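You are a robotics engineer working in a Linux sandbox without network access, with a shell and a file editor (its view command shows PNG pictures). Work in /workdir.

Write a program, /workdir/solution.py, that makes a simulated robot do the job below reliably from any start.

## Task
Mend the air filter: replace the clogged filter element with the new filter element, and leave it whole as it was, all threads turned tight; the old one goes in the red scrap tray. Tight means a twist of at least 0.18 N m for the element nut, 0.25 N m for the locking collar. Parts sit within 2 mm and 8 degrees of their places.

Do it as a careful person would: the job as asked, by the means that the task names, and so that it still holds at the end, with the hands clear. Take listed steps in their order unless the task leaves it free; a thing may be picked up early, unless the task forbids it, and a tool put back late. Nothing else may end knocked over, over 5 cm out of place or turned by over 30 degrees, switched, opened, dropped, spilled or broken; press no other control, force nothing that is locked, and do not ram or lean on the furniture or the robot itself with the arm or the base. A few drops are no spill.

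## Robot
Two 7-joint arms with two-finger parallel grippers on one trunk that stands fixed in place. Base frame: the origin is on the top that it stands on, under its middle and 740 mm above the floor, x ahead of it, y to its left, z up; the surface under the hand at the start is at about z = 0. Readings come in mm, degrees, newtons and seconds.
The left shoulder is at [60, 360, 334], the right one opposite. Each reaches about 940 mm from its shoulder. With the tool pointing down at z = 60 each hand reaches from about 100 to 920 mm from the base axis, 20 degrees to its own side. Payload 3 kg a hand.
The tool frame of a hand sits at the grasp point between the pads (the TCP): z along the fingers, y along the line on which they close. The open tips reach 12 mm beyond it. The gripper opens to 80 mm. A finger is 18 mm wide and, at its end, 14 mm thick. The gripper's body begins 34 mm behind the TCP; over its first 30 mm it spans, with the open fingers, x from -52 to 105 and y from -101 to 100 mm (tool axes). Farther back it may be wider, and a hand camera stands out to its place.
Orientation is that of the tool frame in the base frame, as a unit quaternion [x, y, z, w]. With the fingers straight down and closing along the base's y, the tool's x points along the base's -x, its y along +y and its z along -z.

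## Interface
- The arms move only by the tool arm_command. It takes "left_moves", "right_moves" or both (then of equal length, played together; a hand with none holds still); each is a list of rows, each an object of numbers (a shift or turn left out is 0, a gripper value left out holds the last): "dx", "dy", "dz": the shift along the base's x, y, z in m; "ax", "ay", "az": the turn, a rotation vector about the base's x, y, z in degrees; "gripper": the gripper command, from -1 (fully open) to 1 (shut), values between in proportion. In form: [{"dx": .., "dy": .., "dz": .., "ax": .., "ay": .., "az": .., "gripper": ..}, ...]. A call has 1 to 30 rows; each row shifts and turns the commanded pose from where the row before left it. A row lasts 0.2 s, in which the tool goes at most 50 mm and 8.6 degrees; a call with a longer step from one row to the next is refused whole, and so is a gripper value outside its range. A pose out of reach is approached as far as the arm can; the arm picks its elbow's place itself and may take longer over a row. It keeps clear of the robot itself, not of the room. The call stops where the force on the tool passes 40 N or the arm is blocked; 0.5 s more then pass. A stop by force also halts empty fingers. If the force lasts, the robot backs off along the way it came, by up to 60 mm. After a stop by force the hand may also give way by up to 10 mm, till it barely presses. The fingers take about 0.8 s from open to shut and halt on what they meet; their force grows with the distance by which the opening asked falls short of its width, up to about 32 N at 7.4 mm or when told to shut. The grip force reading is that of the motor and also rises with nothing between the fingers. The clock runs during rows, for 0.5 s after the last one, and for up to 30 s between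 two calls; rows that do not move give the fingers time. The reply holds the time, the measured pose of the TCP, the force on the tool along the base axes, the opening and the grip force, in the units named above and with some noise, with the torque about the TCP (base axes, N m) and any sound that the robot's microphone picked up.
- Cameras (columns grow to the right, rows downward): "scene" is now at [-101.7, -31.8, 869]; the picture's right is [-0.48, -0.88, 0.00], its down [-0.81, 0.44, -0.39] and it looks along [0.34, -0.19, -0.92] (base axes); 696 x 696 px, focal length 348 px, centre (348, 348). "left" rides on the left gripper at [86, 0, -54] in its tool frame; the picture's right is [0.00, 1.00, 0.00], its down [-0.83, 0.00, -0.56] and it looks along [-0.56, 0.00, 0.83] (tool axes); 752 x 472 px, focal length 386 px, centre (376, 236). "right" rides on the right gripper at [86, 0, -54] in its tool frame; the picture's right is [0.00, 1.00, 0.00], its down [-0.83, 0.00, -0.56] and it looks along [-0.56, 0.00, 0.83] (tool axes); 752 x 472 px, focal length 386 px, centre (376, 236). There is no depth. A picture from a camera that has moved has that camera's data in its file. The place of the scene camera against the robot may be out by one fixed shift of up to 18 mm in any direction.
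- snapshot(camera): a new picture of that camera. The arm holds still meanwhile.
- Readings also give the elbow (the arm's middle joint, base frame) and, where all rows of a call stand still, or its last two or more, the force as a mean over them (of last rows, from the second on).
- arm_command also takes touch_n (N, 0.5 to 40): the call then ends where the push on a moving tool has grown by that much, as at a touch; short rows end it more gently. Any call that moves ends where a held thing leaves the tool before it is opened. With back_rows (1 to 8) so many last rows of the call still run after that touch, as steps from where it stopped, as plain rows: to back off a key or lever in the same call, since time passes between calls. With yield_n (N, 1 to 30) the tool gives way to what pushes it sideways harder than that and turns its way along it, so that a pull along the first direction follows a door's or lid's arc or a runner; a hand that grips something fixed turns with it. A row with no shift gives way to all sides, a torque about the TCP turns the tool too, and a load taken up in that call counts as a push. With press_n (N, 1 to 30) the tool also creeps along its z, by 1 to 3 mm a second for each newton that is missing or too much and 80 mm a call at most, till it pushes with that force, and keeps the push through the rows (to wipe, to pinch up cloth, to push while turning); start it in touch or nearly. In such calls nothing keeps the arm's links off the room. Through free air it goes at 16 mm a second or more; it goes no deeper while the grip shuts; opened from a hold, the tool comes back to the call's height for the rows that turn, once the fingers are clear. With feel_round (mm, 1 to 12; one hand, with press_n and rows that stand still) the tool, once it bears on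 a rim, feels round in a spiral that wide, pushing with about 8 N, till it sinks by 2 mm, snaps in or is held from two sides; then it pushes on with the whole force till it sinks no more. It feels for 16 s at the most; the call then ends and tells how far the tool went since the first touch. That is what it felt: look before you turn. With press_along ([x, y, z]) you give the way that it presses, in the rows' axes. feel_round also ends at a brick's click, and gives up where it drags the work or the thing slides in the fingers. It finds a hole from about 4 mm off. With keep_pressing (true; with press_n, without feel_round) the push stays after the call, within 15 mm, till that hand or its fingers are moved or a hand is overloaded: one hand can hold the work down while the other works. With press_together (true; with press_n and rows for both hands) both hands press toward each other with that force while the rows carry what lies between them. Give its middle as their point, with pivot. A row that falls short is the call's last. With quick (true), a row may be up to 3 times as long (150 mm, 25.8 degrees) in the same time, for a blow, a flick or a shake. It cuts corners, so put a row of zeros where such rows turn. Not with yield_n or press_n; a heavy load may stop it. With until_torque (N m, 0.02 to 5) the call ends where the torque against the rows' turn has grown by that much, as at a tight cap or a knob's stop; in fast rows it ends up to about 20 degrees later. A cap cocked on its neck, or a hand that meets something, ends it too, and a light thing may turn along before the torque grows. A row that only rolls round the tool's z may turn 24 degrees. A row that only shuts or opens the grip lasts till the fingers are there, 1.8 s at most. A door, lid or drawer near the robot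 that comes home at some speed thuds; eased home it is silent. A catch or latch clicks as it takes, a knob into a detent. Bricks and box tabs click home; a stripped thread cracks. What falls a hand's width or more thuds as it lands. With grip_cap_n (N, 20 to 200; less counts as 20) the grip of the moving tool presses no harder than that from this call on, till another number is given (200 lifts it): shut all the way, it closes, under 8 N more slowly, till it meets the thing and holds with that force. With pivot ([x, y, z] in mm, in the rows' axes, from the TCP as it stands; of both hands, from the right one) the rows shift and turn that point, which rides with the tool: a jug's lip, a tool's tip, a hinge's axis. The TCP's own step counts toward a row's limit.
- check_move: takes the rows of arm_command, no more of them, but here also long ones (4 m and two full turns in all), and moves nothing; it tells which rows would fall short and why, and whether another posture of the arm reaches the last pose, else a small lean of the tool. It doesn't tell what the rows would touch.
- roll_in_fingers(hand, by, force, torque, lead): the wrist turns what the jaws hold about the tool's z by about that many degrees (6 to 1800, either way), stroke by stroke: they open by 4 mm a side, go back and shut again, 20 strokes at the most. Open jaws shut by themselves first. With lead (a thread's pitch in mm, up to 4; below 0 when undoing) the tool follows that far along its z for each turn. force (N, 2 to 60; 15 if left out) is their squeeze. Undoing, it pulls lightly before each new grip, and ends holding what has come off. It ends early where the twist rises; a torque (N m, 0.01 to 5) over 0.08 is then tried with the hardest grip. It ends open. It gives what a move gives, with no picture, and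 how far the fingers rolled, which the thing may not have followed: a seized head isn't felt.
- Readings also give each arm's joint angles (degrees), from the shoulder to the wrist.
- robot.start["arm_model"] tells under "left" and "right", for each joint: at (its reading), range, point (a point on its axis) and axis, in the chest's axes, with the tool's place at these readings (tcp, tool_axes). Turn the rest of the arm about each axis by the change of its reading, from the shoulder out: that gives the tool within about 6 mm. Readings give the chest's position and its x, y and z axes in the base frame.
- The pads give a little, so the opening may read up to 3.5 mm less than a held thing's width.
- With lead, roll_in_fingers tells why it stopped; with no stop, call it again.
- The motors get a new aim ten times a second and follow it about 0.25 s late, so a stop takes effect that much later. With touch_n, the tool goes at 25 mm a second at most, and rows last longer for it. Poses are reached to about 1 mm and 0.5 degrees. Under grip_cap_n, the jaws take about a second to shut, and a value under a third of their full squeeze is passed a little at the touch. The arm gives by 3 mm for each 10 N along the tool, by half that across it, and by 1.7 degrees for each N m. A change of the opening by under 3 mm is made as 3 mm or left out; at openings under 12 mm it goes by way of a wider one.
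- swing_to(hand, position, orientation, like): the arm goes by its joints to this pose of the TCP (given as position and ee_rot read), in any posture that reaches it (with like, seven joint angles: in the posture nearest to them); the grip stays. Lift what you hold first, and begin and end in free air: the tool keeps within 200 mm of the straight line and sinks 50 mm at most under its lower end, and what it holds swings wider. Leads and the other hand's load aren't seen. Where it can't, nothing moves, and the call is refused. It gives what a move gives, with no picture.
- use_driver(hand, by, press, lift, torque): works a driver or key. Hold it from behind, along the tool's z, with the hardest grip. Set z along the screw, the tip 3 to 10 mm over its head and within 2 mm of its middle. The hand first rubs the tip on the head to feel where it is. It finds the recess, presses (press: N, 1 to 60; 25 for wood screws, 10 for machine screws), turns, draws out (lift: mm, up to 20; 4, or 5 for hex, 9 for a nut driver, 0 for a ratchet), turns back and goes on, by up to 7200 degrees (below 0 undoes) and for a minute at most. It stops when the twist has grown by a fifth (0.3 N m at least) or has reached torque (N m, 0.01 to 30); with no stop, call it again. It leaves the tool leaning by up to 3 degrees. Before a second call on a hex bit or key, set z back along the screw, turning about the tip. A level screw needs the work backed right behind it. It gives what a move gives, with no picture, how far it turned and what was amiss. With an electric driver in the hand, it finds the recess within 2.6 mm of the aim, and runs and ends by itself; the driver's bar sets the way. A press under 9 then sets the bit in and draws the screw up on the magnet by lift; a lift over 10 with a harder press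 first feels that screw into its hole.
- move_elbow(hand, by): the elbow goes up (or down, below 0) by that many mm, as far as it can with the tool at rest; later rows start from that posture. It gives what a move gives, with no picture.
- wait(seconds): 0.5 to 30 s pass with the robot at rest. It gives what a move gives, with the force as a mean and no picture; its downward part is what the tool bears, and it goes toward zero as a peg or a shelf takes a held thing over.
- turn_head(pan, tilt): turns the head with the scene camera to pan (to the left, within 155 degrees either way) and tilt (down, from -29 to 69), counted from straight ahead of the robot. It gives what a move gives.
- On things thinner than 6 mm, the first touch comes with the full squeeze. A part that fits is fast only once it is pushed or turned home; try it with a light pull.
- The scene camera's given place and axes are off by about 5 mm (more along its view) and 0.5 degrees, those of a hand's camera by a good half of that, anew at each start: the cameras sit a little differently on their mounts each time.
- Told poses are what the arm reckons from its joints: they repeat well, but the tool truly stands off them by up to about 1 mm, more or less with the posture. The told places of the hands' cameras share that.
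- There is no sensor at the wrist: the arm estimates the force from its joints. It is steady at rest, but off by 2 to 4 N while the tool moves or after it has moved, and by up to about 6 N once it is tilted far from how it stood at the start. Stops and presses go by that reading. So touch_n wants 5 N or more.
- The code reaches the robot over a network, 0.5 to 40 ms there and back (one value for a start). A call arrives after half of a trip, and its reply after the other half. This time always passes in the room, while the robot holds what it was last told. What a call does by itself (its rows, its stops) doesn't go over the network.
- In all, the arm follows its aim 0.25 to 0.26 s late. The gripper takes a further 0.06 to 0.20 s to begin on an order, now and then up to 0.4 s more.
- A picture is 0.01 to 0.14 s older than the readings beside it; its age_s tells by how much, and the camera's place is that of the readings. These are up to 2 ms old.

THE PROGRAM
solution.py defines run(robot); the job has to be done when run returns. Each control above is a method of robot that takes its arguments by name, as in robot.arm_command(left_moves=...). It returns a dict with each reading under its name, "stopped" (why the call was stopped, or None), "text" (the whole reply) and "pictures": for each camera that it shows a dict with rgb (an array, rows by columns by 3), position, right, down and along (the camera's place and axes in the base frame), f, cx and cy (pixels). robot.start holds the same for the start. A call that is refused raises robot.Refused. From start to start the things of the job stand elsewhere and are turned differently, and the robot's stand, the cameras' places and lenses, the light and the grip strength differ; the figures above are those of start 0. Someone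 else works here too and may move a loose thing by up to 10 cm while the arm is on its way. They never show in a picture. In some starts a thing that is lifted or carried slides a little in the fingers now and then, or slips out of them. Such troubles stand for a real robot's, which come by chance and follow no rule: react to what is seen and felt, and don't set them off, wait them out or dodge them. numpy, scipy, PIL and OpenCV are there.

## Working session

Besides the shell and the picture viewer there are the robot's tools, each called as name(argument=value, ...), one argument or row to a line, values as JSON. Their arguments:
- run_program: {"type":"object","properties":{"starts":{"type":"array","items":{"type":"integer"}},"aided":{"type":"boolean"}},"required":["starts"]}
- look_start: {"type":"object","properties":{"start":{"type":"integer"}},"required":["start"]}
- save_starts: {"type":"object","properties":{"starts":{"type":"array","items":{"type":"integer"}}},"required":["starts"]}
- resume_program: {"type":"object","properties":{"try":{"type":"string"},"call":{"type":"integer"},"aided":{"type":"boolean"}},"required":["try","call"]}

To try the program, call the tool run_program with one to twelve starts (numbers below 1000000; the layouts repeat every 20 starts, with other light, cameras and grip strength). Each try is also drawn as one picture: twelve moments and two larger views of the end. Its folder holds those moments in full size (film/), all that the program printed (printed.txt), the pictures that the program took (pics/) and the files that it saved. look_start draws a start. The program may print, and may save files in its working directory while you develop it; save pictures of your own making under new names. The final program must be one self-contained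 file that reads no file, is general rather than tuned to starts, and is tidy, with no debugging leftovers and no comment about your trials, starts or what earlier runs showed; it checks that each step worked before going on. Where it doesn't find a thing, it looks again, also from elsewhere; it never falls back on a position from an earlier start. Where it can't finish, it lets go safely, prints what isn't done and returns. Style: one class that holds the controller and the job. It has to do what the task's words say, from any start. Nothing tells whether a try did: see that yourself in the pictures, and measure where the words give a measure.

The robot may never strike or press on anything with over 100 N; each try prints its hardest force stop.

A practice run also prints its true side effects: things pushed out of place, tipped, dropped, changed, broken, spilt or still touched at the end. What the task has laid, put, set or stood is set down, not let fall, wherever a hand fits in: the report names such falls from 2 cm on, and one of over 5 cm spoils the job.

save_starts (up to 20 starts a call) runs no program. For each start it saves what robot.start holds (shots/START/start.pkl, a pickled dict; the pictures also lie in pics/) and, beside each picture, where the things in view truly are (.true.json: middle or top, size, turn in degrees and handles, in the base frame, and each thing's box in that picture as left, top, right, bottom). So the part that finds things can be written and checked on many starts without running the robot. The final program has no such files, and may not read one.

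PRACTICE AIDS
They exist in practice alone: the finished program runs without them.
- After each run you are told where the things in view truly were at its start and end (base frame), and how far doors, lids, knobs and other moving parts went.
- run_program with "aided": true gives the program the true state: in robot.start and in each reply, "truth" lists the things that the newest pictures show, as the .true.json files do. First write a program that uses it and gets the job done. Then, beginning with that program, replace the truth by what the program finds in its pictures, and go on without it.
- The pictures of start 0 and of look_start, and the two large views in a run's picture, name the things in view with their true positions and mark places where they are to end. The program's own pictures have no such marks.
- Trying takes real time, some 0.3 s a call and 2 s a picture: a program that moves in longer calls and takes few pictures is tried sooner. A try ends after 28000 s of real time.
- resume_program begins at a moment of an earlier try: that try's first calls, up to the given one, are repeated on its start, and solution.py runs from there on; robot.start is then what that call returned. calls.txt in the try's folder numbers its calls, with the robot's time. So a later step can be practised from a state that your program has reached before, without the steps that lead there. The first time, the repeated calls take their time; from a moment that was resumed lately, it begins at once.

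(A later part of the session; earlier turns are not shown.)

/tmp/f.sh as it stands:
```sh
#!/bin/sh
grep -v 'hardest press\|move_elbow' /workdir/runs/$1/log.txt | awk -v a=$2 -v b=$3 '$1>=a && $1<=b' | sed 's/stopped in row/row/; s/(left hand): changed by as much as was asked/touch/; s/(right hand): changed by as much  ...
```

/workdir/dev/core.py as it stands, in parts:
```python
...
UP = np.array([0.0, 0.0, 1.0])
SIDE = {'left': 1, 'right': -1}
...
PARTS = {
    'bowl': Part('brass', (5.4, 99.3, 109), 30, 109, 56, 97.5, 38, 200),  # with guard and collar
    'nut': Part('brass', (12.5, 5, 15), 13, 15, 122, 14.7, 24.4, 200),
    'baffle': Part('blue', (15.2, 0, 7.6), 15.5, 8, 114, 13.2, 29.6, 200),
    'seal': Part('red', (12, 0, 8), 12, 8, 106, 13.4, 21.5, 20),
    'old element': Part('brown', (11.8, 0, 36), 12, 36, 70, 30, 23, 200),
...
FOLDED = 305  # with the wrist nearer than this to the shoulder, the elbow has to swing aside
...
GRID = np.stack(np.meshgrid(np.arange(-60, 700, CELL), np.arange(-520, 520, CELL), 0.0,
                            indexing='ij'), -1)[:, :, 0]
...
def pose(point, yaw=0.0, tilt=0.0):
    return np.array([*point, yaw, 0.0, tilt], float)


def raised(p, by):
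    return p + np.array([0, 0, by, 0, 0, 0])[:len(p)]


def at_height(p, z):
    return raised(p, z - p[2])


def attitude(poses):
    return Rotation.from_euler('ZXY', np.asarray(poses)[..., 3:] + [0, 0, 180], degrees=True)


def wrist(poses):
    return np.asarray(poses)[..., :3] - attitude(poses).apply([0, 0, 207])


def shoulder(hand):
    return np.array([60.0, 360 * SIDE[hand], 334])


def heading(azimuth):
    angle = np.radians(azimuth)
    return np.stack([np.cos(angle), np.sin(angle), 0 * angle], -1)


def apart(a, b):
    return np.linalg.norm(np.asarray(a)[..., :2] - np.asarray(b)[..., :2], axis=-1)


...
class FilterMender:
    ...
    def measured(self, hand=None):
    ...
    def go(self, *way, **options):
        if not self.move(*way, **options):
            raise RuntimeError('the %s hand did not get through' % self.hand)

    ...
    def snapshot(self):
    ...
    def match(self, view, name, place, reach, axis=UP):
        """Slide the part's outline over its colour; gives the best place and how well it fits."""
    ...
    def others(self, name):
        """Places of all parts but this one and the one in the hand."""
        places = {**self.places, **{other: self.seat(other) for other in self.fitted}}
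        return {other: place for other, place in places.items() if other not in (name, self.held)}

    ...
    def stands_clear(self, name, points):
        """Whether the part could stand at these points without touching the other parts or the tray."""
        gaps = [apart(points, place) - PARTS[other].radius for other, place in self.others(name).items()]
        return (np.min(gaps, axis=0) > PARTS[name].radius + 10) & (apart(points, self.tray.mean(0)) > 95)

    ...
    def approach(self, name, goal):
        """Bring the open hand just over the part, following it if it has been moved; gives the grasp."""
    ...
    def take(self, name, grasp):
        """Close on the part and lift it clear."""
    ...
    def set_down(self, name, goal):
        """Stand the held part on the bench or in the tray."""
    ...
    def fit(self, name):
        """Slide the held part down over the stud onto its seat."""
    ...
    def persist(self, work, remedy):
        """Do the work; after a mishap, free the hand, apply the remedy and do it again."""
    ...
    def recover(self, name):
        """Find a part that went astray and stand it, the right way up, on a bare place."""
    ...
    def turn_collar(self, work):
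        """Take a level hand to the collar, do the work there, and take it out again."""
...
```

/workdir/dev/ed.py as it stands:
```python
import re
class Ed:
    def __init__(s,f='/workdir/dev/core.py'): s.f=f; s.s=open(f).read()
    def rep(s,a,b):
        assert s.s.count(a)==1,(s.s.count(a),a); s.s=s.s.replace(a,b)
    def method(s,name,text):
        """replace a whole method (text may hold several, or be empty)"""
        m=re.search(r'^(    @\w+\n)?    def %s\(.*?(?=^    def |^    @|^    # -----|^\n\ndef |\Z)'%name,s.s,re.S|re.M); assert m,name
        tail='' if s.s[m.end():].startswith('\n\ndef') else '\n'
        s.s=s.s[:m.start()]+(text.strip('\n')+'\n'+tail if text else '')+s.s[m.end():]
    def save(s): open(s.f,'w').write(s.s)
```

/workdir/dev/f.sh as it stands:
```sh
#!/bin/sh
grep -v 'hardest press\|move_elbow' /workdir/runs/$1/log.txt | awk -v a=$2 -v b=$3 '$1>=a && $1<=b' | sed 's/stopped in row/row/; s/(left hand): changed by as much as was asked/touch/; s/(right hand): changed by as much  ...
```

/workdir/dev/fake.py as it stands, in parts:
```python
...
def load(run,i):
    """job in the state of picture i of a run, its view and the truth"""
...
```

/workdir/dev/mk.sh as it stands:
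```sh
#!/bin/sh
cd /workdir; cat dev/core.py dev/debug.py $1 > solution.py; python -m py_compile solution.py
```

run_program(
  starts=[42,60,61,62,63,64,66,72,75,77,78,79],
  aided=true,
)

```text
start 42: the program ran to its end; ended at 1104 s after 951 calls; force stops 0; side effects: none; picture: runs/035_start42/film.png
truly, at the start (base frame, mm): new filter element middle [9.0, -104.0, 18.0], turned 151.0 degrees; clear filter bowl middle [180.0, 60.0, 111.0], turned -90.0 degrees; slotted guard middle [180.0, 60.0, 100.0], turned -90.0 degrees; element nut middle [180.0, 60.0, 129.0], turned -90.0 degrees; locking collar middle [180.0, 60.0, 58.0], turned -90.0 degrees; scrap top [167.0, -113.0, 4.0], turned 69.0 degrees; filter leaflet middle [391.0, 114.0, 133.0], turned -85.0 degrees
truly, at the end (base frame, mm): swirl ring middle [180.0, 60.0, 66.0], turned -90.0 degrees; new filter element middle [9.0, -104.0, 18.0], turned 151.0 degrees; element seal middle [180.0, 60.0, 110.0], turned -90.0 degrees; baffle disc middle [180.0, 60.0, 118.0], turned -90.0 degrees; clear filter bowl middle [324.0, -168.0, 55.0], turned -85.0 degrees; slotted guard middle [324.0, -167.0, 44.0], turned -85.0 degrees; element nut middle [100.0, 7.0, 8.0], turned 146.0 degrees; locking collar middle [324.0, -168.0, 9.0], turned -73.0 degrees; clogged filter element middle [180.0, 60.0, 88.0], turned -90.0 degrees; scrap top [167.0, -113.0, 4.0], turned 69.0 degrees; filter leaflet middle [392.0, 115.0, 133.0], turned -85.0 degrees
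Trying again: the left hand did not get through.
Trying again: no hand can bring the nut to the bench.
Trying again: no hand can bring the nut to the bench.
Trying again: no hand can bring the nut to the bench.
Trying again: no hand can bring the nut to the bench.
Trying again: no hand can bring the nut to the bench.
Trying again: no hand can bring the nut to the bench.
Trying again: no hand can bring the nut to the bench.
Trying again: no hand can bring the nut to the bench.
Trying again: no hand can bring the nut to the bench.
Trying again: no hand can bring the nut to the bench.
Trying again: no hand can bring the nut to the bench.
Trying again: no hand can bring the nut to the bench.
Trying again: no hand can bring the nut to the bench.
Trying again: no hand can bring the nut to the bench.
Trying again: no hand can bring the nut to the bench.
Stopped: no hand can bring the nut to the bench. Not done: take off the nut, take off the baffle, take off the seal, put the old element in the tray, fit the new element, fit the seal, fit the baffle, fit and tighten the nut, fit the bowl and tighten the collar.

start 60: the program ran to its end; ended at 5 s after 4 calls; force stops 0; side effects: none; picture: runs/035_start60/film.png
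truly, at the start (base frame, mm): new filter element middle [292.0, -195.0, 18.0], turned 57.0 degrees; clear filter bowl middle [280.0, -40.0, 111.0], turned -90.0 degrees; slotted guard middle [280.0, -40.0, 100.0], turned -90.0 degrees; element nut middle [280.0, -40.0, 129.0], turned -90.0 degrees; locking collar middle [280.0, -40.0, 58.0], turned -90.0 degrees; scrap top [184.0, -244.0, 4.0], turned -109.0 degrees; filter leaflet middle [618.0, -143.0, 133.0], turned -92.0 degrees; red scrap tray middle [184.0, -244.0, 11.0], turned -109.0 degrees
truly, at the end (base frame, mm): new filter element middle [292.0, -195.0, 18.0], turned 57.0 degrees; clear filter bowl middle [280.0, -40.0, 111.0], turned -90.0 degrees; slotted guard middle [280.0, -40.0, 100.0], turned -90.0 degrees; element nut middle [280.0, -40.0, 129.0], turned -90.0 degrees; locking collar middle [280.0, -40.0, 58.0], turned -90.0 degrees; scrap top [184.0, -244.0, 4.0], turned -109.0 degrees; filter leaflet middle [618.0, -143.0, 133.0], turned -92.0 degrees
Stopped: the right hand did not get through. Not done: look over the bench, take off the bowl, take off the nut, take off the baffle, take off the seal, put the old element in the tray, fit the new element, fit the seal, fit the baffle, fit and tighten the nut, fit the bowl and tighten the collar.

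start 61: the program ran to its end; ended at 990 s after 714 calls; force stops 0; side effects: none; picture: runs/035_start61/film.png
truly, at the start (base frame, mm): new filter element middle [331.0, -35.0, 18.0], turned -82.0 degrees; clear filter bowl middle [230.0, 10.0, 111.0], turned -90.0 degrees; slotted guard middle [230.0, 10.0, 100.0], turned -90.0 degrees; element nut middle [230.0, 10.0, 129.0], turned -90.0 degrees; locking collar middle [230.0, 10.0, 58.0], turned -90.0 degrees; scrap top [225.0, -220.0, 4.0], turned -90.0 degrees; filter leaflet middle [492.0, -107.0, 133.0], turned -89.0 degrees
truly, at the end (base frame, mm): swirl ring middle [230.0, 10.0, 65.0], turned -90.0 degrees; new filter element middle [230.0, 11.0, 88.0], turned -152.0 degrees; baffle disc middle [231.0, 10.0, 118.0], turned 172.0 degrees; clear filter bowl middle [230.0, 10.0, 110.0], turned -90.0 degrees; slotted guard middle [230.0, 10.0, 100.0], turned -90.0 degrees; element nut middle [230.0, 10.0, 129.0], turned 44.0 degrees; locking collar middle [230.0, 10.0, 58.0], turned -75.0 degrees; clogged filter element middle [225.0, -219.0, 22.0], turned -100.0 degrees; scrap top [225.0, -220.0, 4.0], turned -90.0 degrees; filter leaflet middle [492.0, -107.0, 133.0], turned -89.0 degrees; red scrap tray middle [225.0, -220.0, 11.0], turned -90.0 degrees
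The filter is mended.

start 62: the program ran to its end; ended at 1430 s after 1207 calls; force stops 2, the hardest at 40 N; side effects: none; picture: runs/035_start62/film.png
truly, at the start (base frame, mm): new filter element middle [9.0, -104.0, 18.0], turned 151.0 degrees; clear filter bowl middle [180.0, 60.0, 111.0], turned -90.0 degrees; slotted guard middle [180.0, 60.0, 100.0], turned -90.0 degrees; element nut middle [180.0, 60.0, 129.0], turned -90.0 degrees; locking collar middle [180.0, 60.0, 58.0], turned -90.0 degrees; scrap top [167.0, -113.0, 4.0], turned 69.0 degrees; filter leaflet middle [391.0, 114.0, 133.0], turned -85.0 degrees; ribbed grip middle [298.0, 445.0, 54.0], turned -90.0 degrees
truly, at the end (base frame, mm): swirl ring middle [180.0, 60.0, 65.0], turned -90.0 degrees; baffle disc middle [180.0, 59.0, 118.0], turned -136.0 degrees; clear filter bowl middle [179.0, 60.0, 110.0], turned -90.0 degrees; slotted guard middle [180.0, 60.0, 100.0], turned -90.0 degrees; element nut middle [180.0, 60.0, 129.0], turned 99.0 degrees; locking collar middle [180.0, 60.0, 58.0], turned -99.0 degrees; clogged filter element middle [168.0, -109.0, 22.0], turned -100.0 degrees; scrap top [167.0, -113.0, 4.0], turned 69.0 degrees; filter leaflet middle [394.0, 155.0, 133.0], turned -83.0 degrees; red scrap tray middle [167.0, -113.0, 11.0], turned 69.0 degrees
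Trying again: the new element has slid in the fingers.
Trying again: the left hand did not get through.
Trying again: the left hand did not get through.
Trying again: the left hand did not get through.
Trying again: the left hand did not get through.
Trying again: the left hand did not get through.
Trying again: the left hand did not get through.
Trying again: the left hand did not get through.
Trying again: the left hand did not get through.
Trying again: the left hand did not get through.
Trying again: the nut did not take its thread.
The filter is mended.

start 63: the program ran to its end; ended at 1208 s after 969 calls; force stops 1, the hardest at 40 N; side effects: none; picture: runs/035_start63/film.png
truly, at the start (base frame, mm): new filter element middle [316.0, -78.0, 18.0], turned 120.0 degrees; clear filter bowl middle [280.0, 10.0, 111.0], turned -90.0 degrees; slotted guard middle [280.0, 10.0, 100.0], turned -90.0 degrees; element nut middle [280.0, 10.0, 129.0], turned -90.0 degrees; locking collar middle [280.0, 10.0, 58.0], turned -90.0 degrees; scrap top [173.0, -102.0, 4.0], turned -83.0 degrees; filter leaflet middle [478.0, 30.0, 133.0], turned -91.0 degrees
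truly, at the end (base frame, mm): swirl ring middle [280.0, 10.0, 65.0], turned -90.0 degrees; new filter element middle [280.0, 10.0, 88.0], turned 169.0 degrees; baffle disc middle [280.0, 10.0, 118.0], turned -91.0 degrees; clear filter bowl middle [280.0, 10.0, 110.0], turned -91.0 degrees; slotted guard middle [280.0, 10.0, 100.0], turned -91.0 degrees; element nut middle [280.0, 10.0, 129.0], turned 78.0 degrees; locking collar middle [280.0, 10.0, 58.0], turned -84.0 degrees; clogged filter element middle [173.0, -103.0, 22.0], turned -98.0 degrees; scrap top [173.0, -102.0, 4.0], turned -83.0 degrees; filter leaflet middle [478.0, 30.0, 133.0], turned -91.0 degrees; red scrap tray middle [173.0, -102.0, 11.0], turned -83.0 degrees
Trying again: the new element is not where it was.
The filter is mended.

start 64: the program ran to its end; ended at 893 s after 655 calls; force stops 1, the hardest at 40 N; side effects: none; picture: runs/035_start64/film.png
truly, at the start (base frame, mm): new filter element middle [228.0, -130.0, 18.0], turned -81.0 degrees; clear filter bowl middle [280.0, 60.0, 111.0], turned -90.0 degrees; slotted guard middle [280.0, 60.0, 100.0], turned -90.0 degrees; element nut middle [280.0, 60.0, 129.0], turned -90.0 degrees; locking collar middle [280.0, 60.0, 58.0], turned -90.0 degrees; scrap top [326.0, -110.0, 4.0], turned -9.0 degrees; filter leaflet middle [559.0, -35.0, 133.0], turned -104.0 degrees; red scrap tray middle [326.0, -110.0, 11.0], turned -9.0 degrees; ribbed grip middle [398.0, 445.0, 54.0], turned -90.0 degrees
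truly, at the end (base frame, mm): swirl ring middle [280.0, 60.0, 65.0], turned -90.0 degrees; new filter element middle [280.0, 59.0, 88.0], turned -124.0 degrees; baffle disc middle [281.0, 60.0, 118.0], turned 135.0 degrees; clear filter bowl middle [281.0, 60.0, 110.0], turned -90.0 degrees; slotted guard middle [281.0, 60.0, 100.0], turned -91.0 degrees; element nut middle [280.0, 60.0, 129.0], turned 85.0 degrees; locking collar middle [280.0, 60.0, 58.0], turned -102.0 degrees; clogged filter element middle [326.0, -107.0, 22.0], turned -65.0 degrees; scrap top [326.0, -110.0, 4.0], turned -9.0 degrees; red scrap tray middle [326.0, -110.0, 11.0], turned -9.0 degrees; filter leaflet middle [559.0, -35.0, 133.0], turned -104.0 degrees
The filter is mended.

start 66: the program ran to its end; ended at 1102 s after 854 calls; force stops 1, the hardest at 40 N; side effects: none; picture: runs/035_start66/film.png
truly, at the start (base frame, mm): new filter element middle [279.0, -126.0, 18.0], turned -151.0 degrees; clear filter bowl middle [230.0, 10.0, 111.0], turned -90.0 degrees; slotted guard middle [230.0, 10.0, 100.0], turned -90.0 degrees; element nut middle [230.0, 10.0, 129.0], turned -90.0 degrees; locking collar middle [230.0, 10.0, 58.0], turned -90.0 degrees; scrap top [132.0, -18.0, 4.0], turned -175.0 degrees; filter leaflet middle [533.0, 13.0, 133.0], turned -82.0 degrees; ribbed grip middle [348.0, 395.0, 54.0], turned -90.0 degrees
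truly, at the end (base frame, mm): swirl ring middle [230.0, 10.0, 65.0], turned -90.0 degrees; new filter element middle [229.0, 10.0, 88.0], turned -151.0 degrees; baffle disc middle [230.0, 11.0, 118.0], turned 60.0 degrees; clear filter bowl middle [231.0, 10.0, 110.0], turned -90.0 degrees; slotted guard middle [230.0, 10.0, 100.0], turned -90.0 degrees; element nut middle [230.0, 10.0, 129.0], turned 93.0 degrees; locking collar middle [230.0, 10.0, 58.0], turned -65.0 degrees; clogged filter element middle [133.0, -20.0, 22.0], turned 165.0 degrees; scrap top [132.0, -18.0, 4.0], turned -175.0 degrees; red scrap tray middle [132.0, -18.0, 11.0], turned -175.0 degrees; filter leaflet middle [533.0, 13.0, 133.0], turned -82.0 degrees
Trying again: the nut has slid in the fingers.
The filter is mended.

start 72: the program ran to its end; ended at 1249 s after 1018 calls; force stops 0; side effects: none; picture: runs/035_start72/film.png
truly, at the start (base frame, mm): clear filter bowl middle [280.0, 60.0, 111.0], turned -90.0 degrees; slotted guard middle [280.0, 60.0, 100.0], turned -90.0 degrees; locking collar middle [280.0, 60.0, 58.0], turned -90.0 degrees; scrap top [213.0, -113.0, 4.0], turned -83.0 degrees; filter leaflet middle [542.0, -63.0, 133.0], turned -84.0 degrees
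truly, at the end (base frame, mm): new filter element middle [280.0, 59.0, 88.0], turned -111.0 degrees; element seal middle [280.0, 60.0, 110.0], turned -93.0 degrees; clear filter bowl middle [281.0, 60.0, 110.0], turned -86.0 degrees; slotted guard middle [280.0, 60.0, 100.0], turned -83.0 degrees; element nut middle [280.0, 60.0, 129.0], turned 57.0 degrees; locking collar middle [280.0, 60.0, 58.0], turned -81.0 degrees; clogged filter element middle [215.0, -114.0, 22.0], turned -93.0 degrees; scrap top [213.0, -113.0, 4.0], turned -83.0 degrees; red scrap tray middle [213.0, -113.0, 11.0], turned -83.0 degrees; filter leaflet middle [542.0, -63.0, 133.0], turned -84.0 degrees
Trying again: the bowl has slid in the fingers.
The filter is mended.

start 75: the program ran to its end; ended at 1074 s after 848 calls; force stops 0; side effects: none; picture: runs/035_start75/film.png
truly, at the start (base frame, mm): new filter element middle [188.0, 105.0, 18.0], turned -176.0 degrees; clear filter bowl middle [280.0, 60.0, 111.0], turned -90.0 degrees; slotted guard middle [280.0, 60.0, 100.0], turned -90.0 degrees; element nut middle [280.0, 60.0, 129.0], turned -90.0 degrees; locking collar middle [280.0, 60.0, 58.0], turned -90.0 degrees; scrap top [330.0, -102.0, 4.0], turned 94.0 degrees; filter leaflet middle [537.0, -75.0, 133.0], turned -96.0 degrees; ribbed grip middle [398.0, 445.0, 54.0], turned -90.0 degrees; fleece disc middle [322.0, 445.0, 30.0], turned -90.0 degrees; red scrap tray middle [330.0, -102.0, 11.0], turned 94.0 degrees
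truly, at the end (base frame, mm): swirl ring middle [281.0, 60.0, 65.0], turned -91.0 degrees; new filter element middle [279.0, 60.0, 88.0], turned 163.0 degrees; baffle disc middle [280.0, 60.0, 118.0], turned -122.0 degrees; clear filter bowl middle [280.0, 59.0, 110.0], turned -90.0 degrees; slotted guard middle [280.0, 60.0, 100.0], turned -90.0 degrees; element nut middle [280.0, 60.0, 129.0], turned 77.0 degrees; locking collar middle [280.0, 60.0, 58.0], turned -108.0 degrees; clogged filter element middle [328.0, -104.0, 22.0], turned -112.0 degrees; scrap top [330.0, -102.0, 4.0], turned 94.0 degrees; red scrap tray middle [330.0, -102.0, 11.0], turned 94.0 degrees; filter leaflet middle [537.0, -75.0, 133.0], turned -96.0 degrees
The filter is mended.

start 77: the program ran to its end; ended at 1317 s after 1106 calls; force stops 1, the hardest at 40 N; side effects: none; picture: runs/035_start77/film.png
truly, at the start (base frame, mm): new filter element middle [358.0, 24.0, 18.0], turned 77.0 degrees; clear filter bowl middle [280.0, 60.0, 111.0], turned -90.0 degrees; slotted guard middle [280.0, 60.0, 100.0], turned -90.0 degrees; element nut middle [280.0, 60.0, 129.0], turned -90.0 degrees; locking collar middle [280.0, 60.0, 58.0], turned -90.0 degrees; scrap top [147.0, -49.0, 4.0], turned -176.0 degrees; ribbed grip middle [398.0, 445.0, 54.0], turned -90.0 degrees; filter leaflet middle [542.0, 4.0, 133.0], turned -75.0 degrees; fleece disc middle [322.0, 445.0, 30.0], turned -90.0 degrees; backing pad middle [398.0, 529.0, 20.0], turned -90.0 degrees; paddle lever middle [394.0, 593.0, 45.0], turned -90.0 degrees
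truly, at the end (base frame, mm): swirl ring middle [280.0, 59.0, 65.0], turned -90.0 degrees; new filter element middle [280.0, 59.0, 88.0], turned 131.0 degrees; baffle disc middle [280.0, 60.0, 118.0], turned -75.0 degrees; clear filter bowl middle [280.0, 60.0, 110.0], turned -90.0 degrees; slotted guard middle [280.0, 60.0, 100.0], turned -90.0 degrees; element nut middle [280.0, 60.0, 129.0], turned 67.0 degrees; locking collar middle [280.0, 60.0, 58.0], turned -85.0 degrees; clogged filter element middle [150.0, -48.0, 22.0], turned -129.0 degrees; scrap top [147.0, -49.0, 4.0], turned -176.0 degrees; red scrap tray middle [147.0, -49.0, 11.0], turned -176.0 degrees; filter leaflet middle [542.0, 4.0, 133.0], turned -75.0 degrees
The filter is mended.

start 78: the program ran to its end; ended at 856 s after 633 calls; force stops 0; side effects: none; picture: runs/035_start78/film.png
truly, at the start (base frame, mm): new filter element middle [320.0, -123.0, 18.0], turned 165.0 degrees; clear filter bowl middle [280.0, -40.0, 111.0], turned -90.0 degrees; slotted guard middle [280.0, -40.0, 100.0], turned -90.0 degrees; element nut middle [280.0, -40.0, 129.0], turned -90.0 degrees; locking collar middle [280.0, -40.0, 58.0], turned -90.0 degrees; scrap top [186.0, -128.0, 4.0], turned -165.0 degrees; filter leaflet middle [607.0, -79.0, 133.0], turned -96.0 degrees; ribbed grip middle [398.0, 345.0, 54.0], turned -90.0 degrees
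truly, at the end (base frame, mm): swirl ring middle [281.0, -40.0, 65.0], turned -92.0 degrees; new filter element middle [280.0, -40.0, 88.0], turned -138.0 degrees; element seal middle [280.0, -40.0, 110.0], turned -73.0 degrees; clear filter bowl middle [281.0, -40.0, 111.0], turned -90.0 degrees; slotted guard middle [280.0, -40.0, 100.0], turned -90.0 degrees; element nut middle [280.0, -40.0, 129.0], turned 121.0 degrees; locking collar middle [280.0, -40.0, 58.0], turned -73.0 degrees; clogged filter element middle [186.0, -125.0, 22.0], turned -133.0 degrees; scrap top [186.0, -128.0, 4.0], turned -165.0 degrees; red scrap tray middle [186.0, -128.0, 11.0], turned -165.0 degrees; filter leaflet middle [607.0, -79.0, 133.0], turned -96.0 degrees
The filter is mended.

start 79: the program ran to its end; ended at 1075 s after 793 calls; force stops 0; side effects: none; picture: runs/035_start79/film.png
truly, at the start (base frame, mm): new filter element middle [264.0, -88.0, 18.0], turned 148.0 degrees; clear filter bowl middle [230.0, 10.0, 111.0], turned -90.0 degrees; slotted guard middle [230.0, 10.0, 100.0], turned -90.0 degrees; element nut middle [230.0, 10.0, 129.0], turned -90.0 degrees; locking collar middle [230.0, 10.0, 58.0], turned -90.0 degrees; scrap top [114.0, -92.0, 4.0], turned -95.0 degrees; filter leaflet middle [453.0, -1.0, 133.0], turned -102.0 degrees
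truly, at the end (base frame, mm): swirl ring middle [230.0, 10.0, 65.0], turned -90.0 degrees; new filter element middle [230.0, 11.0, 88.0], turned -136.0 degrees; baffle disc middle [230.0, 11.0, 118.0], turned -65.0 degrees; clear filter bowl middle [230.0, 10.0, 110.0], turned -90.0 degrees; slotted guard middle [231.0, 10.0, 100.0], turned -90.0 degrees; element nut middle [230.0, 10.0, 129.0], turned -83.0 degrees; locking collar middle [230.0, 10.0, 58.0], turned -97.0 degrees; clogged filter element middle [121.0, -88.0, 22.0], turned -127.0 degrees; scrap top [114.0, -92.0, 4.0], turned -95.0 degrees; filter leaflet middle [453.0, -1.0, 133.0], turned -102.0 degrees; red scrap tray middle [114.0, -92.0, 11.0], turned -95.0 degrees
The filter is mended.
```

```bash
cd /workdir; echo == 60; cat runs/035_start60/log.txt | cut -c1-330; for s in 42 62 63 64 66 72 77; do echo == $s; grep '!!\|inspect\|pick_up\|turn_over\|40 N\|out of reach' runs/035_start$s/log.txt | grep -v 'no hand can bring the nut' | sed 's/  */ /g; s/left hand out of reach, approached as far as the arm can//; s/(the readings are from after the stop)//' | cut -c1-200 | uniq -f2 | head -32 | awk -v s=$s 's!=42 || NR<7'; done
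```

```text
== 60
   0    0.0 >> survey left
   1    2.0        {} p [ 443.1 -165.7  422.8] F [-1.0, 2.5, -0.6] Tz 0.04 w 80.1  right hand out of reach, approached as far as the arm can: row 7 (row 7: the arm would meet the other arm; short by 28.0 mm and 0.0 degrees)
   1    2.0    !! FAIL in survey : the right hand did not get through
   1    2.0 >> empty_hand right
   2    3.5       wait {'seconds': 1.0} p [ 443.  -165.9  422.8] F [-0.9, 2.5, -0.7] Tz 0.05 w 80.1 
   4    4.9 END cpu 0 {'new element': ([292.0, -195.0, 18.0], 57.0, 0), 'bowl': ([280.0, -40.0, 111.0], -90.0, 0), 'guard': ([280.0, -40.0, 100.0], -90.0, 0), 'nut': ([280.0, -40.0, 129.0], -90.0, 0), 'collar': ([280.0, -40.0, 58.0], -90.0, 0), 'leaflet': ([618.0, -143.0, 133.0], -92.0, 0), 'tray': ([184.0, -244.0, 11.0], -109.0
== 42
 356 470.4 !! SLID nut [-11.8 37.6 145.6 90. ] tcp [180.7 -46.5 158.6] w 0.0
 356 470.4 !! FAIL in set_down : the left hand did not get through
 378 491.6 inspect nut [209.2 -22.8 10. ] p021 (array([212.2, -19.9, 13.3]), [-0.17, -0.98, 0.0]) true [212.0, -21.0, 12.0] 90
 387 500.9 pick_up True level 45.0
 424 509.0 !! SLID nut [ -2.9 0.2 3.3 136. ] tcp [ 189.7 -233. 159.4] w 25.6
 425 510.2 !! SLID nut [ -3.3 0.4 2.9 142. ] tcp [ 187.5 -255.2 159.4] w 25.6
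== 62
 423 506.6 !! MOVED leaflet [391.0, 115.0, 133.0] -> [406.0, 122.0, 133.0] tilt 0 yaw -85.0 -81.0
 424 509.7 !! MOVED leaflet [406.0, 122.0, 133.0] -> [410.0, 126.0, 133.0] tilt 0 yaw -81.0 -80.0
 431 517.5 !! MOVED leaflet [410.0, 126.0, 133.0] -> [393.0, 124.0, 133.0] tilt 0 yaw -80.0 -85.0
 499 555.2 !! FAIL in fit : the new element has slid in the fingers
 562 588.3 inspect new element [ 292.2 -311.6 18. ] p033 (array([ 292.1, -311.5, 18.9]), [0.0, 0.0, 1.0]) true [292.0, -312.0, 18.0] 0
 595 620.9 !! FAIL in approach : the left hand did not get through
 608 641.4 !! FAIL in inspect : the left hand did not get through
 621 664.3 !! MOVED leaflet [394.0, 126.0, 133.0] -> [393.0, 130.0, 133.0] tilt 0 yaw -84.0 -84.0
 621 664.3 !! FAIL in inspect : the left hand did not get through
 634 687.2 {} p [ 470.9 -192.3 93.4] F [0.0, 0.7, 2.8] Tz 0.1 w 80.0 stopped in row 9 (left hand): the arm was blocked (hand on something outside) the left wrist leant on something, up to 40 N
 634 687.2 !! FAIL in inspect : the left hand did not get through
 660 733.2 {} p [ 470.6 -189.6 94.1] F [-1.0, 0.1, 0.7] Tz 0.15 w 80.0 stopped in row 9 (left hand): passed its limit at 40 N  the left wrist leant on something, up to 6 N
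 660 733.2 !! FAIL in inspect : the left hand did not get through
 686 779.0 {} p [ 471.4 -189.3 91.2] F [-1.1, -0.6, 1.7] Tz 0.12 w 80.0 stopped in row 9 (left hand): passed its limit at 40 N  the left wrist leant on something, up to 8 N
 686 779.0 !! FAIL in inspect : the left hand did not get through
 712 824.5 !! MOVED leaflet [392.0, 136.0, 133.0] -> [391.0, 145.0, 133.0] tilt 0 yaw -84.0 -84.0
 713 824.5 inspect seal [ 467.6 -185.1 4. ] p057 (array([ 467.1, -184.7, 5.1]), [0.0, 0.0, 1.0]) true [467.0, -185.0, 4.0] 0
 722 831.7 !! MOVED leaflet [391.0, 145.0, 133.0] -> [394.0, 152.0, 133.0] tilt 0 yaw -84.0 -83.0
 784 889.1 !! SLID nut [-0.3 -0.1 9. 6. ] tcp [179.7 60.1 145. ] w 24.1
 786 897.9 !! FAIL in fit : the nut did not take its thread
 795 906.6 !! SLID nut [0.6 0.8 8.8 0. ] tcp [227.7 -40.3 16.8] w 44.2
 815 928.8 inspect nut [226.5 -40.2 10. ] p075 (array([227.6, -40.5, 10.3]), [0.0, 0.0, 1.0]) true [227.0, -41.0, 8.0] 0
== 63
 448 555.9 {'touch_n': 6} p [ 275.5 -198.8 14.3] F [-1.6, -0.7, 1.4] Tz -0.17 w 21.7 stopped in row 12 (left hand): passed its limit at 40 N 
 477 583.1 !! MOVED new element [316.0, -78.0, 18.0] -> [328.0, -130.0, 18.0] tilt 0 yaw 120.0 120.0
 478 583.1 !! FAIL in approach : the new element is not where it was
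 494 603.8 inspect new element [ 329.8 -129.7 18. ] p024 (array([ 327.7, -129.9, 18.5]), [0.0, 0.0, 1.0]) true [328.0, -130.0, 18.0] 0
 505 615.9 pick_up True level 15.0
 531 642.8 inspect new element [182.3 9.5 18. ] p031 (array([180. , 8.7, 19.8]), [0.0, 0.0, 1.0]) true [180.0, 9.0, 18.0] 0
== 64
 273 378.0 {'touch_n': 6} p [180.1 7.8 14.4] F [0.2, -1.8, -0.4] Tz 0.01 w 25.0 stopped in row 13 (left hand): passed its limit at 40 N 
== 66
 437 557.8 {'press_n': 8, 'feel_round': 5, 'press_along': [0, 0, -1]} p [230.3 9.4 118. ] F [-3.0, 1.6, 4.9] Tz -0.21 w 21.8 stopped in row 2 (left hand): passed its limit at 40 N  the left tool went 
 484 604.1 !! SLID nut [-0.5 -0.2 10.9 0. ] tcp [230.5 9.1 159.9] w 24.0
 489 607.1 !! FAIL in fit : the nut has slid in the fingers
 521 647.5 inspect nut [ 211.5 -105. 10. ] p040 (array([ 210.2, -103.6, 9.6]), [0.0, 0.0, 1.0]) true [210.0, -103.0, 8.0] 0
== 72
 586 707.0 !! SLID seal [1.4 0.4 6.3 0. ] tcp [280.8 58.8 116.3] w 23.0
 733 919.3 !! FAIL in fit : the bowl has slid in the fingers
 761 943.1 inspect bowl [338.7 199.6 104.2] p044 (array([339.5, 200. , 104.3]), [0.0, 0.0, 1.0]) true [340.0, 201.0, 55.0] 0
== 77
 617 714.9 {'touch_n': 7} p [279.6 59.4 138.7] F [-0.2, -0.2, 1.4] Tz -0.06 w 29.7 stopped in row 7 (left hand): passed its limit at 40 N 
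```

```bash
cd /workdir; dev/f.sh 035_start42 352 760 175 | grep -v 'wait\|touch_n\|>> take' | head -50; echo; dev/f.sh 035_start62 395 432 170; dev/f.sh 035_start62 590 609 200
```

```text
 356 470.4 !! SLID nut [-11.8 37.6 145.6 90. ] tcp [180.7 -46.5 158.6] w 0.0
 356 470.4 {} p [180.7 -46.5 158.6] F [0.9, -0.8, -1.1] Tz -0.08 w 0.0 row 6 (left hand): the held thing left the tool heard: thud
 356 470.4 !! FAIL in set_down : the left hand did not get through
 356 470.4 >> empty_hand left
 359 473.8 >> search nut left
 363 476.4 look p016 [129.5 59. 310. 0. 0. 0. ] tray [ 3.5 -5.5]; bowl [ 7.1 -5.1]
 366 479.2 look p017 [179.5 109. 310. -90. 0. 0. ] tray [-1.8 -4.6]; nut [-2.8 -1.8]; new element [-3.8 -8.1]
 378 491.6 inspect nut [209.2 -22.8 10. ] p021 (array([212.2, -19.9, 13.3]), [-0.17, -0.98, 0.0]) true [212.0, -21.0, 12.0] 90
 387 500.9 held nut [-2.6 1. 3.3 89. ] tcp [211.3 -24.1 35.8] w 25.6
 387 500.9 pick_up True level 45.0
 424 509.0 !! SLID nut [ -2.9 0.2 3.3 136. ] tcp [ 189.7 -233. 159.4] w 25.6
 425 510.2 !! SLID nut [ -3.3 0.4 2.9 142. ] tcp [ 187.5 -255.2 159.4] w 25.6
 427 511.5 look p022 [ 188. -256.7 159.7 -30.3 0. 45. ] tray [-1.9 -3.4]; new element [ 0.5 -4.1]
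 432 518.3 !! SLID nut [ -9.3 -4.2 3.2 180. ] tcp [ 227.4 -279.2 16.8] w 44.7
 434 519.2 look p023 [ 228.2 -279.1 45.3 -30.5 0.1 44.6] nut [-1.4 -0. ]
 434 519.2 >> search nut left
 439 523.6 look p024 [ 227.6 -235. 310. -90. 0. 0. ] nut [-2.5 -2.7]
 452 531.9 inspect nut [ 226.6 -287.7 10. ] p027 (array([ 228.9, -285.7, 5.2]), [0.0, 0.0, 1.0]) true [229.0, -285.0, 8.0] 180
 460 541.3 held nut [ 1. 0.7 5.5 180. ] tcp [ 229.2 -285.1 33.5] w 25.0
 460 541.3 pick_up True level 0.0
 460 541.3 >> turn_over nut left
 463 553.1 !! SLID nut [ 0.3 0.1 6.9 90. ] tcp [389.9 19.9 351.7] w 25.0
 466 555.6 !! SLID nut [ 92. 372.5 251.3 90. ] tcp [ 481. -359.9 601.1] w 46.0
 467 557.7 !! SLID nut [90.1 49.8 50.3 90. ] tcp [400.1 -89.3 400.5] w 46.0
 468 561.4 !! SLID nut [-0.9 -1.7 25.9 90. ] tcp [390.5 -12.9 351.8] w 46.0
 471 563.5 !! SLID nut [ 0.1 0.2 27.7 90. ] tcp [389.9 -14.7 349.8] w 46.0
 472 565.1 !! SLID nut [-0.9 0.2 8. 90. ] tcp [389.2 5. 350.5] w 46.0
 475 571.4 !! SLID nut [102.8 -57.8 49.9 90. ] tcp [400. 130.4 400. ] w 46.0
 476 575.3 !! SLID nut [ 0. -0.3 8.1 0. ] tcp [399.2 -90.9 400.1] w 24.1
 477 577.6 !! SLID nut [ 82.3 -449.5 212. 1. ] tcp [479.5 360.5 599.4] w 46.0
 480 581.8 !! SLID nut [-0. 0.4 10.4 0. ] tcp [228.4 -49. 159.4] w 24.1
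 481 581.8 look p028 [228.4 -49.1 159.7 92.3 0. 0. ] tray [0.2 5.4]
 485 584.3 look p029 [ 92.9 2.3 159.7 38.8 0. 0. ] tray [-0.3 0.2]
 493 592.5 look p030 [99.8 7.2 45.4 38.6 -0. 0.3] nut [-1.1 -0.7]
 493 592.5 >> search nut right
 500 603.4 look p031 [ 98.9 56.3 310. -90. 0. 0. ] tray [-2.9 -3.5]; nut [-3.3 -5.2]; new element [-2.7 -6.2]
 511 610.8 inspect nut [96.7 1.8 10. ] p034 (array([99.6, 5.4, 11.3]), [0.0, 0.0, 1.0]) true [100.0, 7.0, 8.0] 0
 518 622.7 !! FAIL in plan : no hand can bring the nut to the bench
 518 622.7 >> empty_hand right
 521 625.9 >> search nut right
 528 633.3 look p035 [ 99.6 55.4 310. -90. 0. 0. ] tray [-3.1 -5. ]; nut [-3.6 -6.3]; new element [-3.3 -7.5]
 539 641.0 inspect nut [96.4 0.7 10. ] p038 (array([99.6, 5.2, 11.7]), [0.0, 0.0, 1.0]) true [100.0, 7.0, 8.0] 0
 546 653.1 !! FAIL in plan : no hand can bring the nut to the bench
 546 653.1 >> empty_hand right
 549 656.3 >> search nut right
 556 663.7 look p039 [ 99.6 55.2 310. -90. 0. 0. ] tray [-2.8 -5.4]; nut [-3.4 -6.7]; new element [-3.2 -8.1]
 567 671.9 inspect nut [96.6 0.3 10. ] p042 (array([99.3, 4.9, 11.7]), [0.0, 0.0, 1.0]) true [100.0, 7.0, 8.0] 0
 575 684.5 !! FAIL in plan : no hand can bring the nut to the bench
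 575 684.5 >> empty_hand right
 578 687.7 >> search nut right

 403 490.4 plan left [ 179.8 60.2 119.4 -143.2 0. 0. ]
 407 495.9 >> take seal [ 179.8 60.2 119.4 -143.2 0. 0. ] left
 421 504.2 look p020 [ 475.5 -131.4 258.4 -98.1 0. 0. ] bowl [-2.7 0.9]; nut [-1.5 0.3]; baffle [-3.9 -3.2]
 423 506.6 !! MOVED leaflet [391.0, 115.0, 133.0] -> [406.0, 122.0, 133.0] tilt 0 yaw -85.0 -81.0
 423 506.6 held seal [-1.4 -0.6 8.6 0. ] tcp [ 467.7 -183.7 33.6] w 23.2
 423 506.6 {} p [ 467.7 -183.7 33.6] F [-1.4, -0.3, 0.4] Tz 0.18 w 23.2 the left wrist leant on something, up to 10 N
 424 509.7 !! MOVED leaflet [406.0, 122.0, 133.0] -> [410.0, 126.0, 133.0] tilt 0 yaw -81.0 -80.0
 424 509.7 {'touch_n': 6} p [ 468.2 -184.1 12.7] F [-0.3, -1.0, 1.5] Tz 0.13 w 23.2 row 13 touch the left wrist leant on something, up to 5 N
 427 511.8 look p021 [ 468.2 -184.1 35.3 -98. 0.3 0.2] seal [0.4 0.7]
 427 511.8 done {'seal': ([467.0, -185.0, 4.0], -44.0, 0)}
 427 511.8 >> bring old element tray left
 429 511.8 plan left [179.8 60.2 100. -98.2 0. 0. ]
 431 517.5 !! MOVED leaflet [410.0, 126.0, 133.0] -> [393.0, 124.0, 133.0] tilt 0 yaw -80.0 -85.0
 432 519.4 >> take old element [179.8 60.2 100. -98.2 0. 0. ] left
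 593 618.4 look p038 [484.2 -71.6 315. -98.1 0. 0. ] tray [-2.4 0.6]; bowl [-3.3 -0.8]; nut [-2.8 -1. ]; baffle [-4.9 -4.9]; seal [ 0.4 -0.8]
 595 620.9 {} p [ 466.8 -185.2 82.9] F [-0.7, 0.3, 1.4] Tz 0.09 w 43.4 row 9 (left hand): the arm was blocked the left wrist leant on something, up to 153 N
 595 620.9 !! FAIL in approach : the left hand did not get through
 595 620.9 >> empty_hand left
 596 622.4 wait {'seconds': 1.0} p [ 467. -185.1 83.3] F [-0.5, 0.2, 1.2] Tz 0.11 w 43.4 
 598 626.4 >> search seal left
 602 630.5 look p039 [ 417.4 -185.8 310. 0. 0. 0. ] seal [-0.1 0.2]
 608 641.4 {} p [ 472.2 -191.7 97. ] F [-0.7, -0.1, 2.1] Tz 0.13 w 80.0 row 9 (left hand): the arm was blocked the left wrist leant on something, up to 113 N
 608 641.4 !! FAIL in inspect : the left hand did not get through
 608 641.4 >> empty_hand left
 609 642.9 wait {'seconds': 1.0} p [ 471.9 -191.6 96.9] F [-0.7, -0.3, 2.1] Tz 0.1 w 80.0 the left wrist leant on something, up to 4 N
```

```bash
cd /workdir; python - <<'E'
import pickle,glob,numpy as np
for i in range(20):
    s=pickle.load(open(f'shots/{i}/start.pkl','rb')); print(i,np.round(s['left_position']).astype(int),np.round(s['right_position']).astype(int),end=' | ' if i%2==0 else '\n')
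E
```

```text
0 [409 -41 449] [ 440 -505  363] | 1 [593 127 445] [ 432 -307  414]
2 [483 232 411] [ 516 -165  417] | 3 [514 194 436] [ 611 -278  364]
4 [583 224 377] [ 545 -188  396] | 5 [653 228 424] [ 498 -200  432]
6 [495 204 397] [ 464 -142  402] | 7 [504 289 448] [ 606 -171  444]
8 [561 219 389] [ 628 -210  374] | 9 [478  86 438] [ 481 -394  389]
10 [603  37 411] [ 432 -487  428] | 11 [605 304 358] [ 518 -184  440]
12 [486 192 446] [ 621 -253  405] | 13 [633 270 422] [ 498 -169  344]
14 [520 136 383] [ 598 -259  350] | 15 [609 218 358] [ 598 -286  344]
16 [644 273 410] [ 522 -211  370] | 17 [513 309 429] [ 533 -183  370]
18 [552  21 431] [ 431 -293  360] | 19 [585 196 367] [ 525 -297  344]
```

```bash
cd /workdir; grep -c 'leant' runs/03[45]_*/log.txt | grep -v ':0'; grep -h 'leant' runs/034_*/log.txt | cut -c1-200 | head; grep -h 'heard' runs/03[45]_*/log.txt | sed 's/.*heard/heard/' | sort | uniq -c;  cat > /tmp/e.py <<'E'
import sys; sys.path.insert(0,'/workdir/dev')
from ed import Ed
e=Ed()
e.rep('''if here[0] < 400 else []''','''if here[0] < 400 and here[1] * SIDE[self.hand] < 140 else []''')
e.rep('''            bend = [pose([450, 140 * SIDE[self.hand], 430])] if here[0] < 400 and here[1] * SIDE[self.hand] < 140 else []
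            self.go(at_height(here, max(here[2], 290)), *bend, rest)
''','''            inside = here[0] < 400 and here[1] * SIDE[self.hand] < 250
            bend = [pose([450, 140 * SIDE[self.hand], 430])] if inside else []
            self.go(at_height(here, max(here[2], 290)), *bend, rest)
''')
e.rep('''        """The least room between the hand at this pose and the points."""
        points = points[apart(points, goal) < 360]
''','''        """The least room between the points and the hand at this pose, with wrist and forearm."""
        points = points[apart(points, goal) < 460]
''')
e.rep('''        if goal[5] > 60:  # level hand: wrist and forearm come down as well
            bulge = -90 * SIDE[self.hand]
            for ball in ((60, 0, -207), (86, bulge, -207), (190, 0.8 * bulge, -235)):
                room = (np.linalg.norm(local - ball, axis=1) - 78).min(initial=room)
        return room
''','''        if goal[5] > 60:
            bulge = -90 * SIDE[self.hand]
            balls = goal[:3] + attitude(goal).apply([(60, 0, -207), (86, bulge, -207), (190, 0.8 * bulge, -235)])
        else:
            back = at_height(shoulder(self.hand) - wrist(goal), 0)
            back /= np.linalg.norm(back)
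            balls = wrist(goal) + np.array([(0, 0, 0), (88, -90, 0), (88, 0, 0), (88, 90, 0), (190, -70, 30),
                                            (190, 70, 30)]) @ [back, np.cross(UP, back), UP]
        return (np.linalg.norm(points[:, None] - balls, axis=2) - 78).min(initial=room)
''')
e.rep('''        due = raised(self.measured()[:3], -part.grip)
        place, quality = self.match(self.snapshot(), name, due, 9)
        if quality > 0.3 and abs((place - due) @ heading(release[3])) > 4:
            raise RuntimeError('the %s has slid in the fingers' % name)
''','')
e.method('stands_clear','''
    def room(self, name, points):
        """How far the part, standing at these points, would keep off the other parts and the tray."""
        gaps = [apart(points, place) - PARTS[other].radius for other, place in self.others(name).items()]
        return np.min([*gaps, apart(points, self.tray.mean(0)) - 70], axis=0) - PARTS[name].radius
''')
e.method('parking','''
    def parking(self, name):
        """Bare places where the part can stand out of the way and be taken again, the best first."""
        cells = GRID[::4, ::4].reshape(-1, 3)
        free = self.free[::4, ::4].ravel() - PARTS[name].radius
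        tall = name == 'bowl'
        spare = [free - 25, apart(cells, self.axis) - (150 if tall else 115),
                 apart(cells, self.tray.mean(0)) - (170 if tall else 115)]
        spare += [apart(cells, place) - (140 if tall or other == 'bowl' else 62)
                  for other, place in self.others(name).items() if other not in self.fitted]
        lack = np.maximum(-np.min(spare, axis=0), 0)
        cost = apart(cells, self.axis) + 3 * lack + 3 * np.maximum(170 - cells[:, 0], 0)
        usable = ((lack < 40) & (free > 12) & (self.room(name, cells) > 20) & (cells[:, 0] > 140)
                  & (apart(cells, shoulder('left')) > FOLDED + 8))
        chosen = []
        for cell in cells[usable][np.argsort(cost[usable])]:
            if len(chosen) < 24 and all(apart(cell, other) > 35 for other in chosen + self.awkward):
                chosen.append(cell)
        return chosen
''')
e.rep("clear = self.stands_clear(name, release)","clear = self.room(name, release) > 10")
e.rep('''        self.tray = None    ''','''        self.awkward = []                     # places where a part could not be taken
        self.tray = None    ''')
e.rep('''        raise RuntimeError('no hand can bring the %s to the %s' % (name, goal))''','''        if name in self.parked:
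            self.awkward.append(self.parked.pop(name))
        raise RuntimeError('no hand can bring the %s to the %s' % (name, goal))''')
e.method('bring','''
    def bring(self, name, goal):
        """Bring a part from the filter or the bench to the filter, the tray or the bench."""
        def work():
            if goal == ('filter' if name in self.fitted else 'bench'):
                return
            if name == 'bowl' and name in self.fitted and 'collar' not in self.loose:
                self.turn_collar(self.undo)
            self.take(name, self.approach(name, goal))
            if goal == 'filter':
                self.fit(name)
            else:
                self.set_down(name, goal)
        self.persist(work, lambda: name in self.fitted or self.recover(name))
''')
e.rep('''                self.bring('bowl', 'bench')
                continue''','''                self.awkward.append(self.places['bowl'])
                self.take('bowl', self.approach('bowl', 'bench'))
                self.set_down('bowl', 'bench')
                continue''')
e.save()
E
python /tmp/e.py; sh dev/mk.sh; grep -n 'def recover' -A32 dev/core.py
```

```text
runs/035_start62/log.txt:21
      2 heard: thud
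978:    def recover(self, name):
979-        """Find a part that went astray and stand it, the right way up, on a bare place."""
980-        part = PARTS[name]
981-        for _ in range(6):
982-            middle, axis = self.search(name)
983-            place = raised(middle, -np.mean(part.mark[1:]))
984-            if axis[2] == 1 and apart(place, self.axis) < 4 and -3 < place[2] - part.seat < (9 if name == 'nut' else 5):
985-                self.fitted.append(name)
986-                self.places.pop(name, None)
987-                return
988-            self.places[name] = at_height(place, 0)
989-            parked = axis[2] == 1 and (name == 'bowl' or apart(place, self.parked.get(name, self.axis)) < 18)
990-            if parked and not self.upside_down(name, place):
991-                return
992-            if not self.pick_up(name, middle, axis):
993-                if apart(self.places.get('bowl', self.axis), place) > 150 or 'bowl' in self.fitted:
994-                    raise RuntimeError('no hand gets at the %s' % name)
995-                self.awkward.append(self.places['bowl'])
996-                self.take('bowl', self.approach('bowl', 'bench'))
997-                self.set_down('bowl', 'bench')
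998-                continue
999-            if parked:
1000-                self.turn_over(name)
1001-            self.set_down(name, 'bench')
1002-        raise RuntimeError('the %s does not stay upright' % name)
1003-
1004-    # ------------------------------------------------------------------ threads
1005-
1006-    def nut_arc(self):
1007-        middle = self.middle_yaw(self.axis)
1008-        return middle - NUT_SWING / 2, middle + NUT_SWING / 2
1009-
1010-    def astride(self, name, yaw, undone):
```

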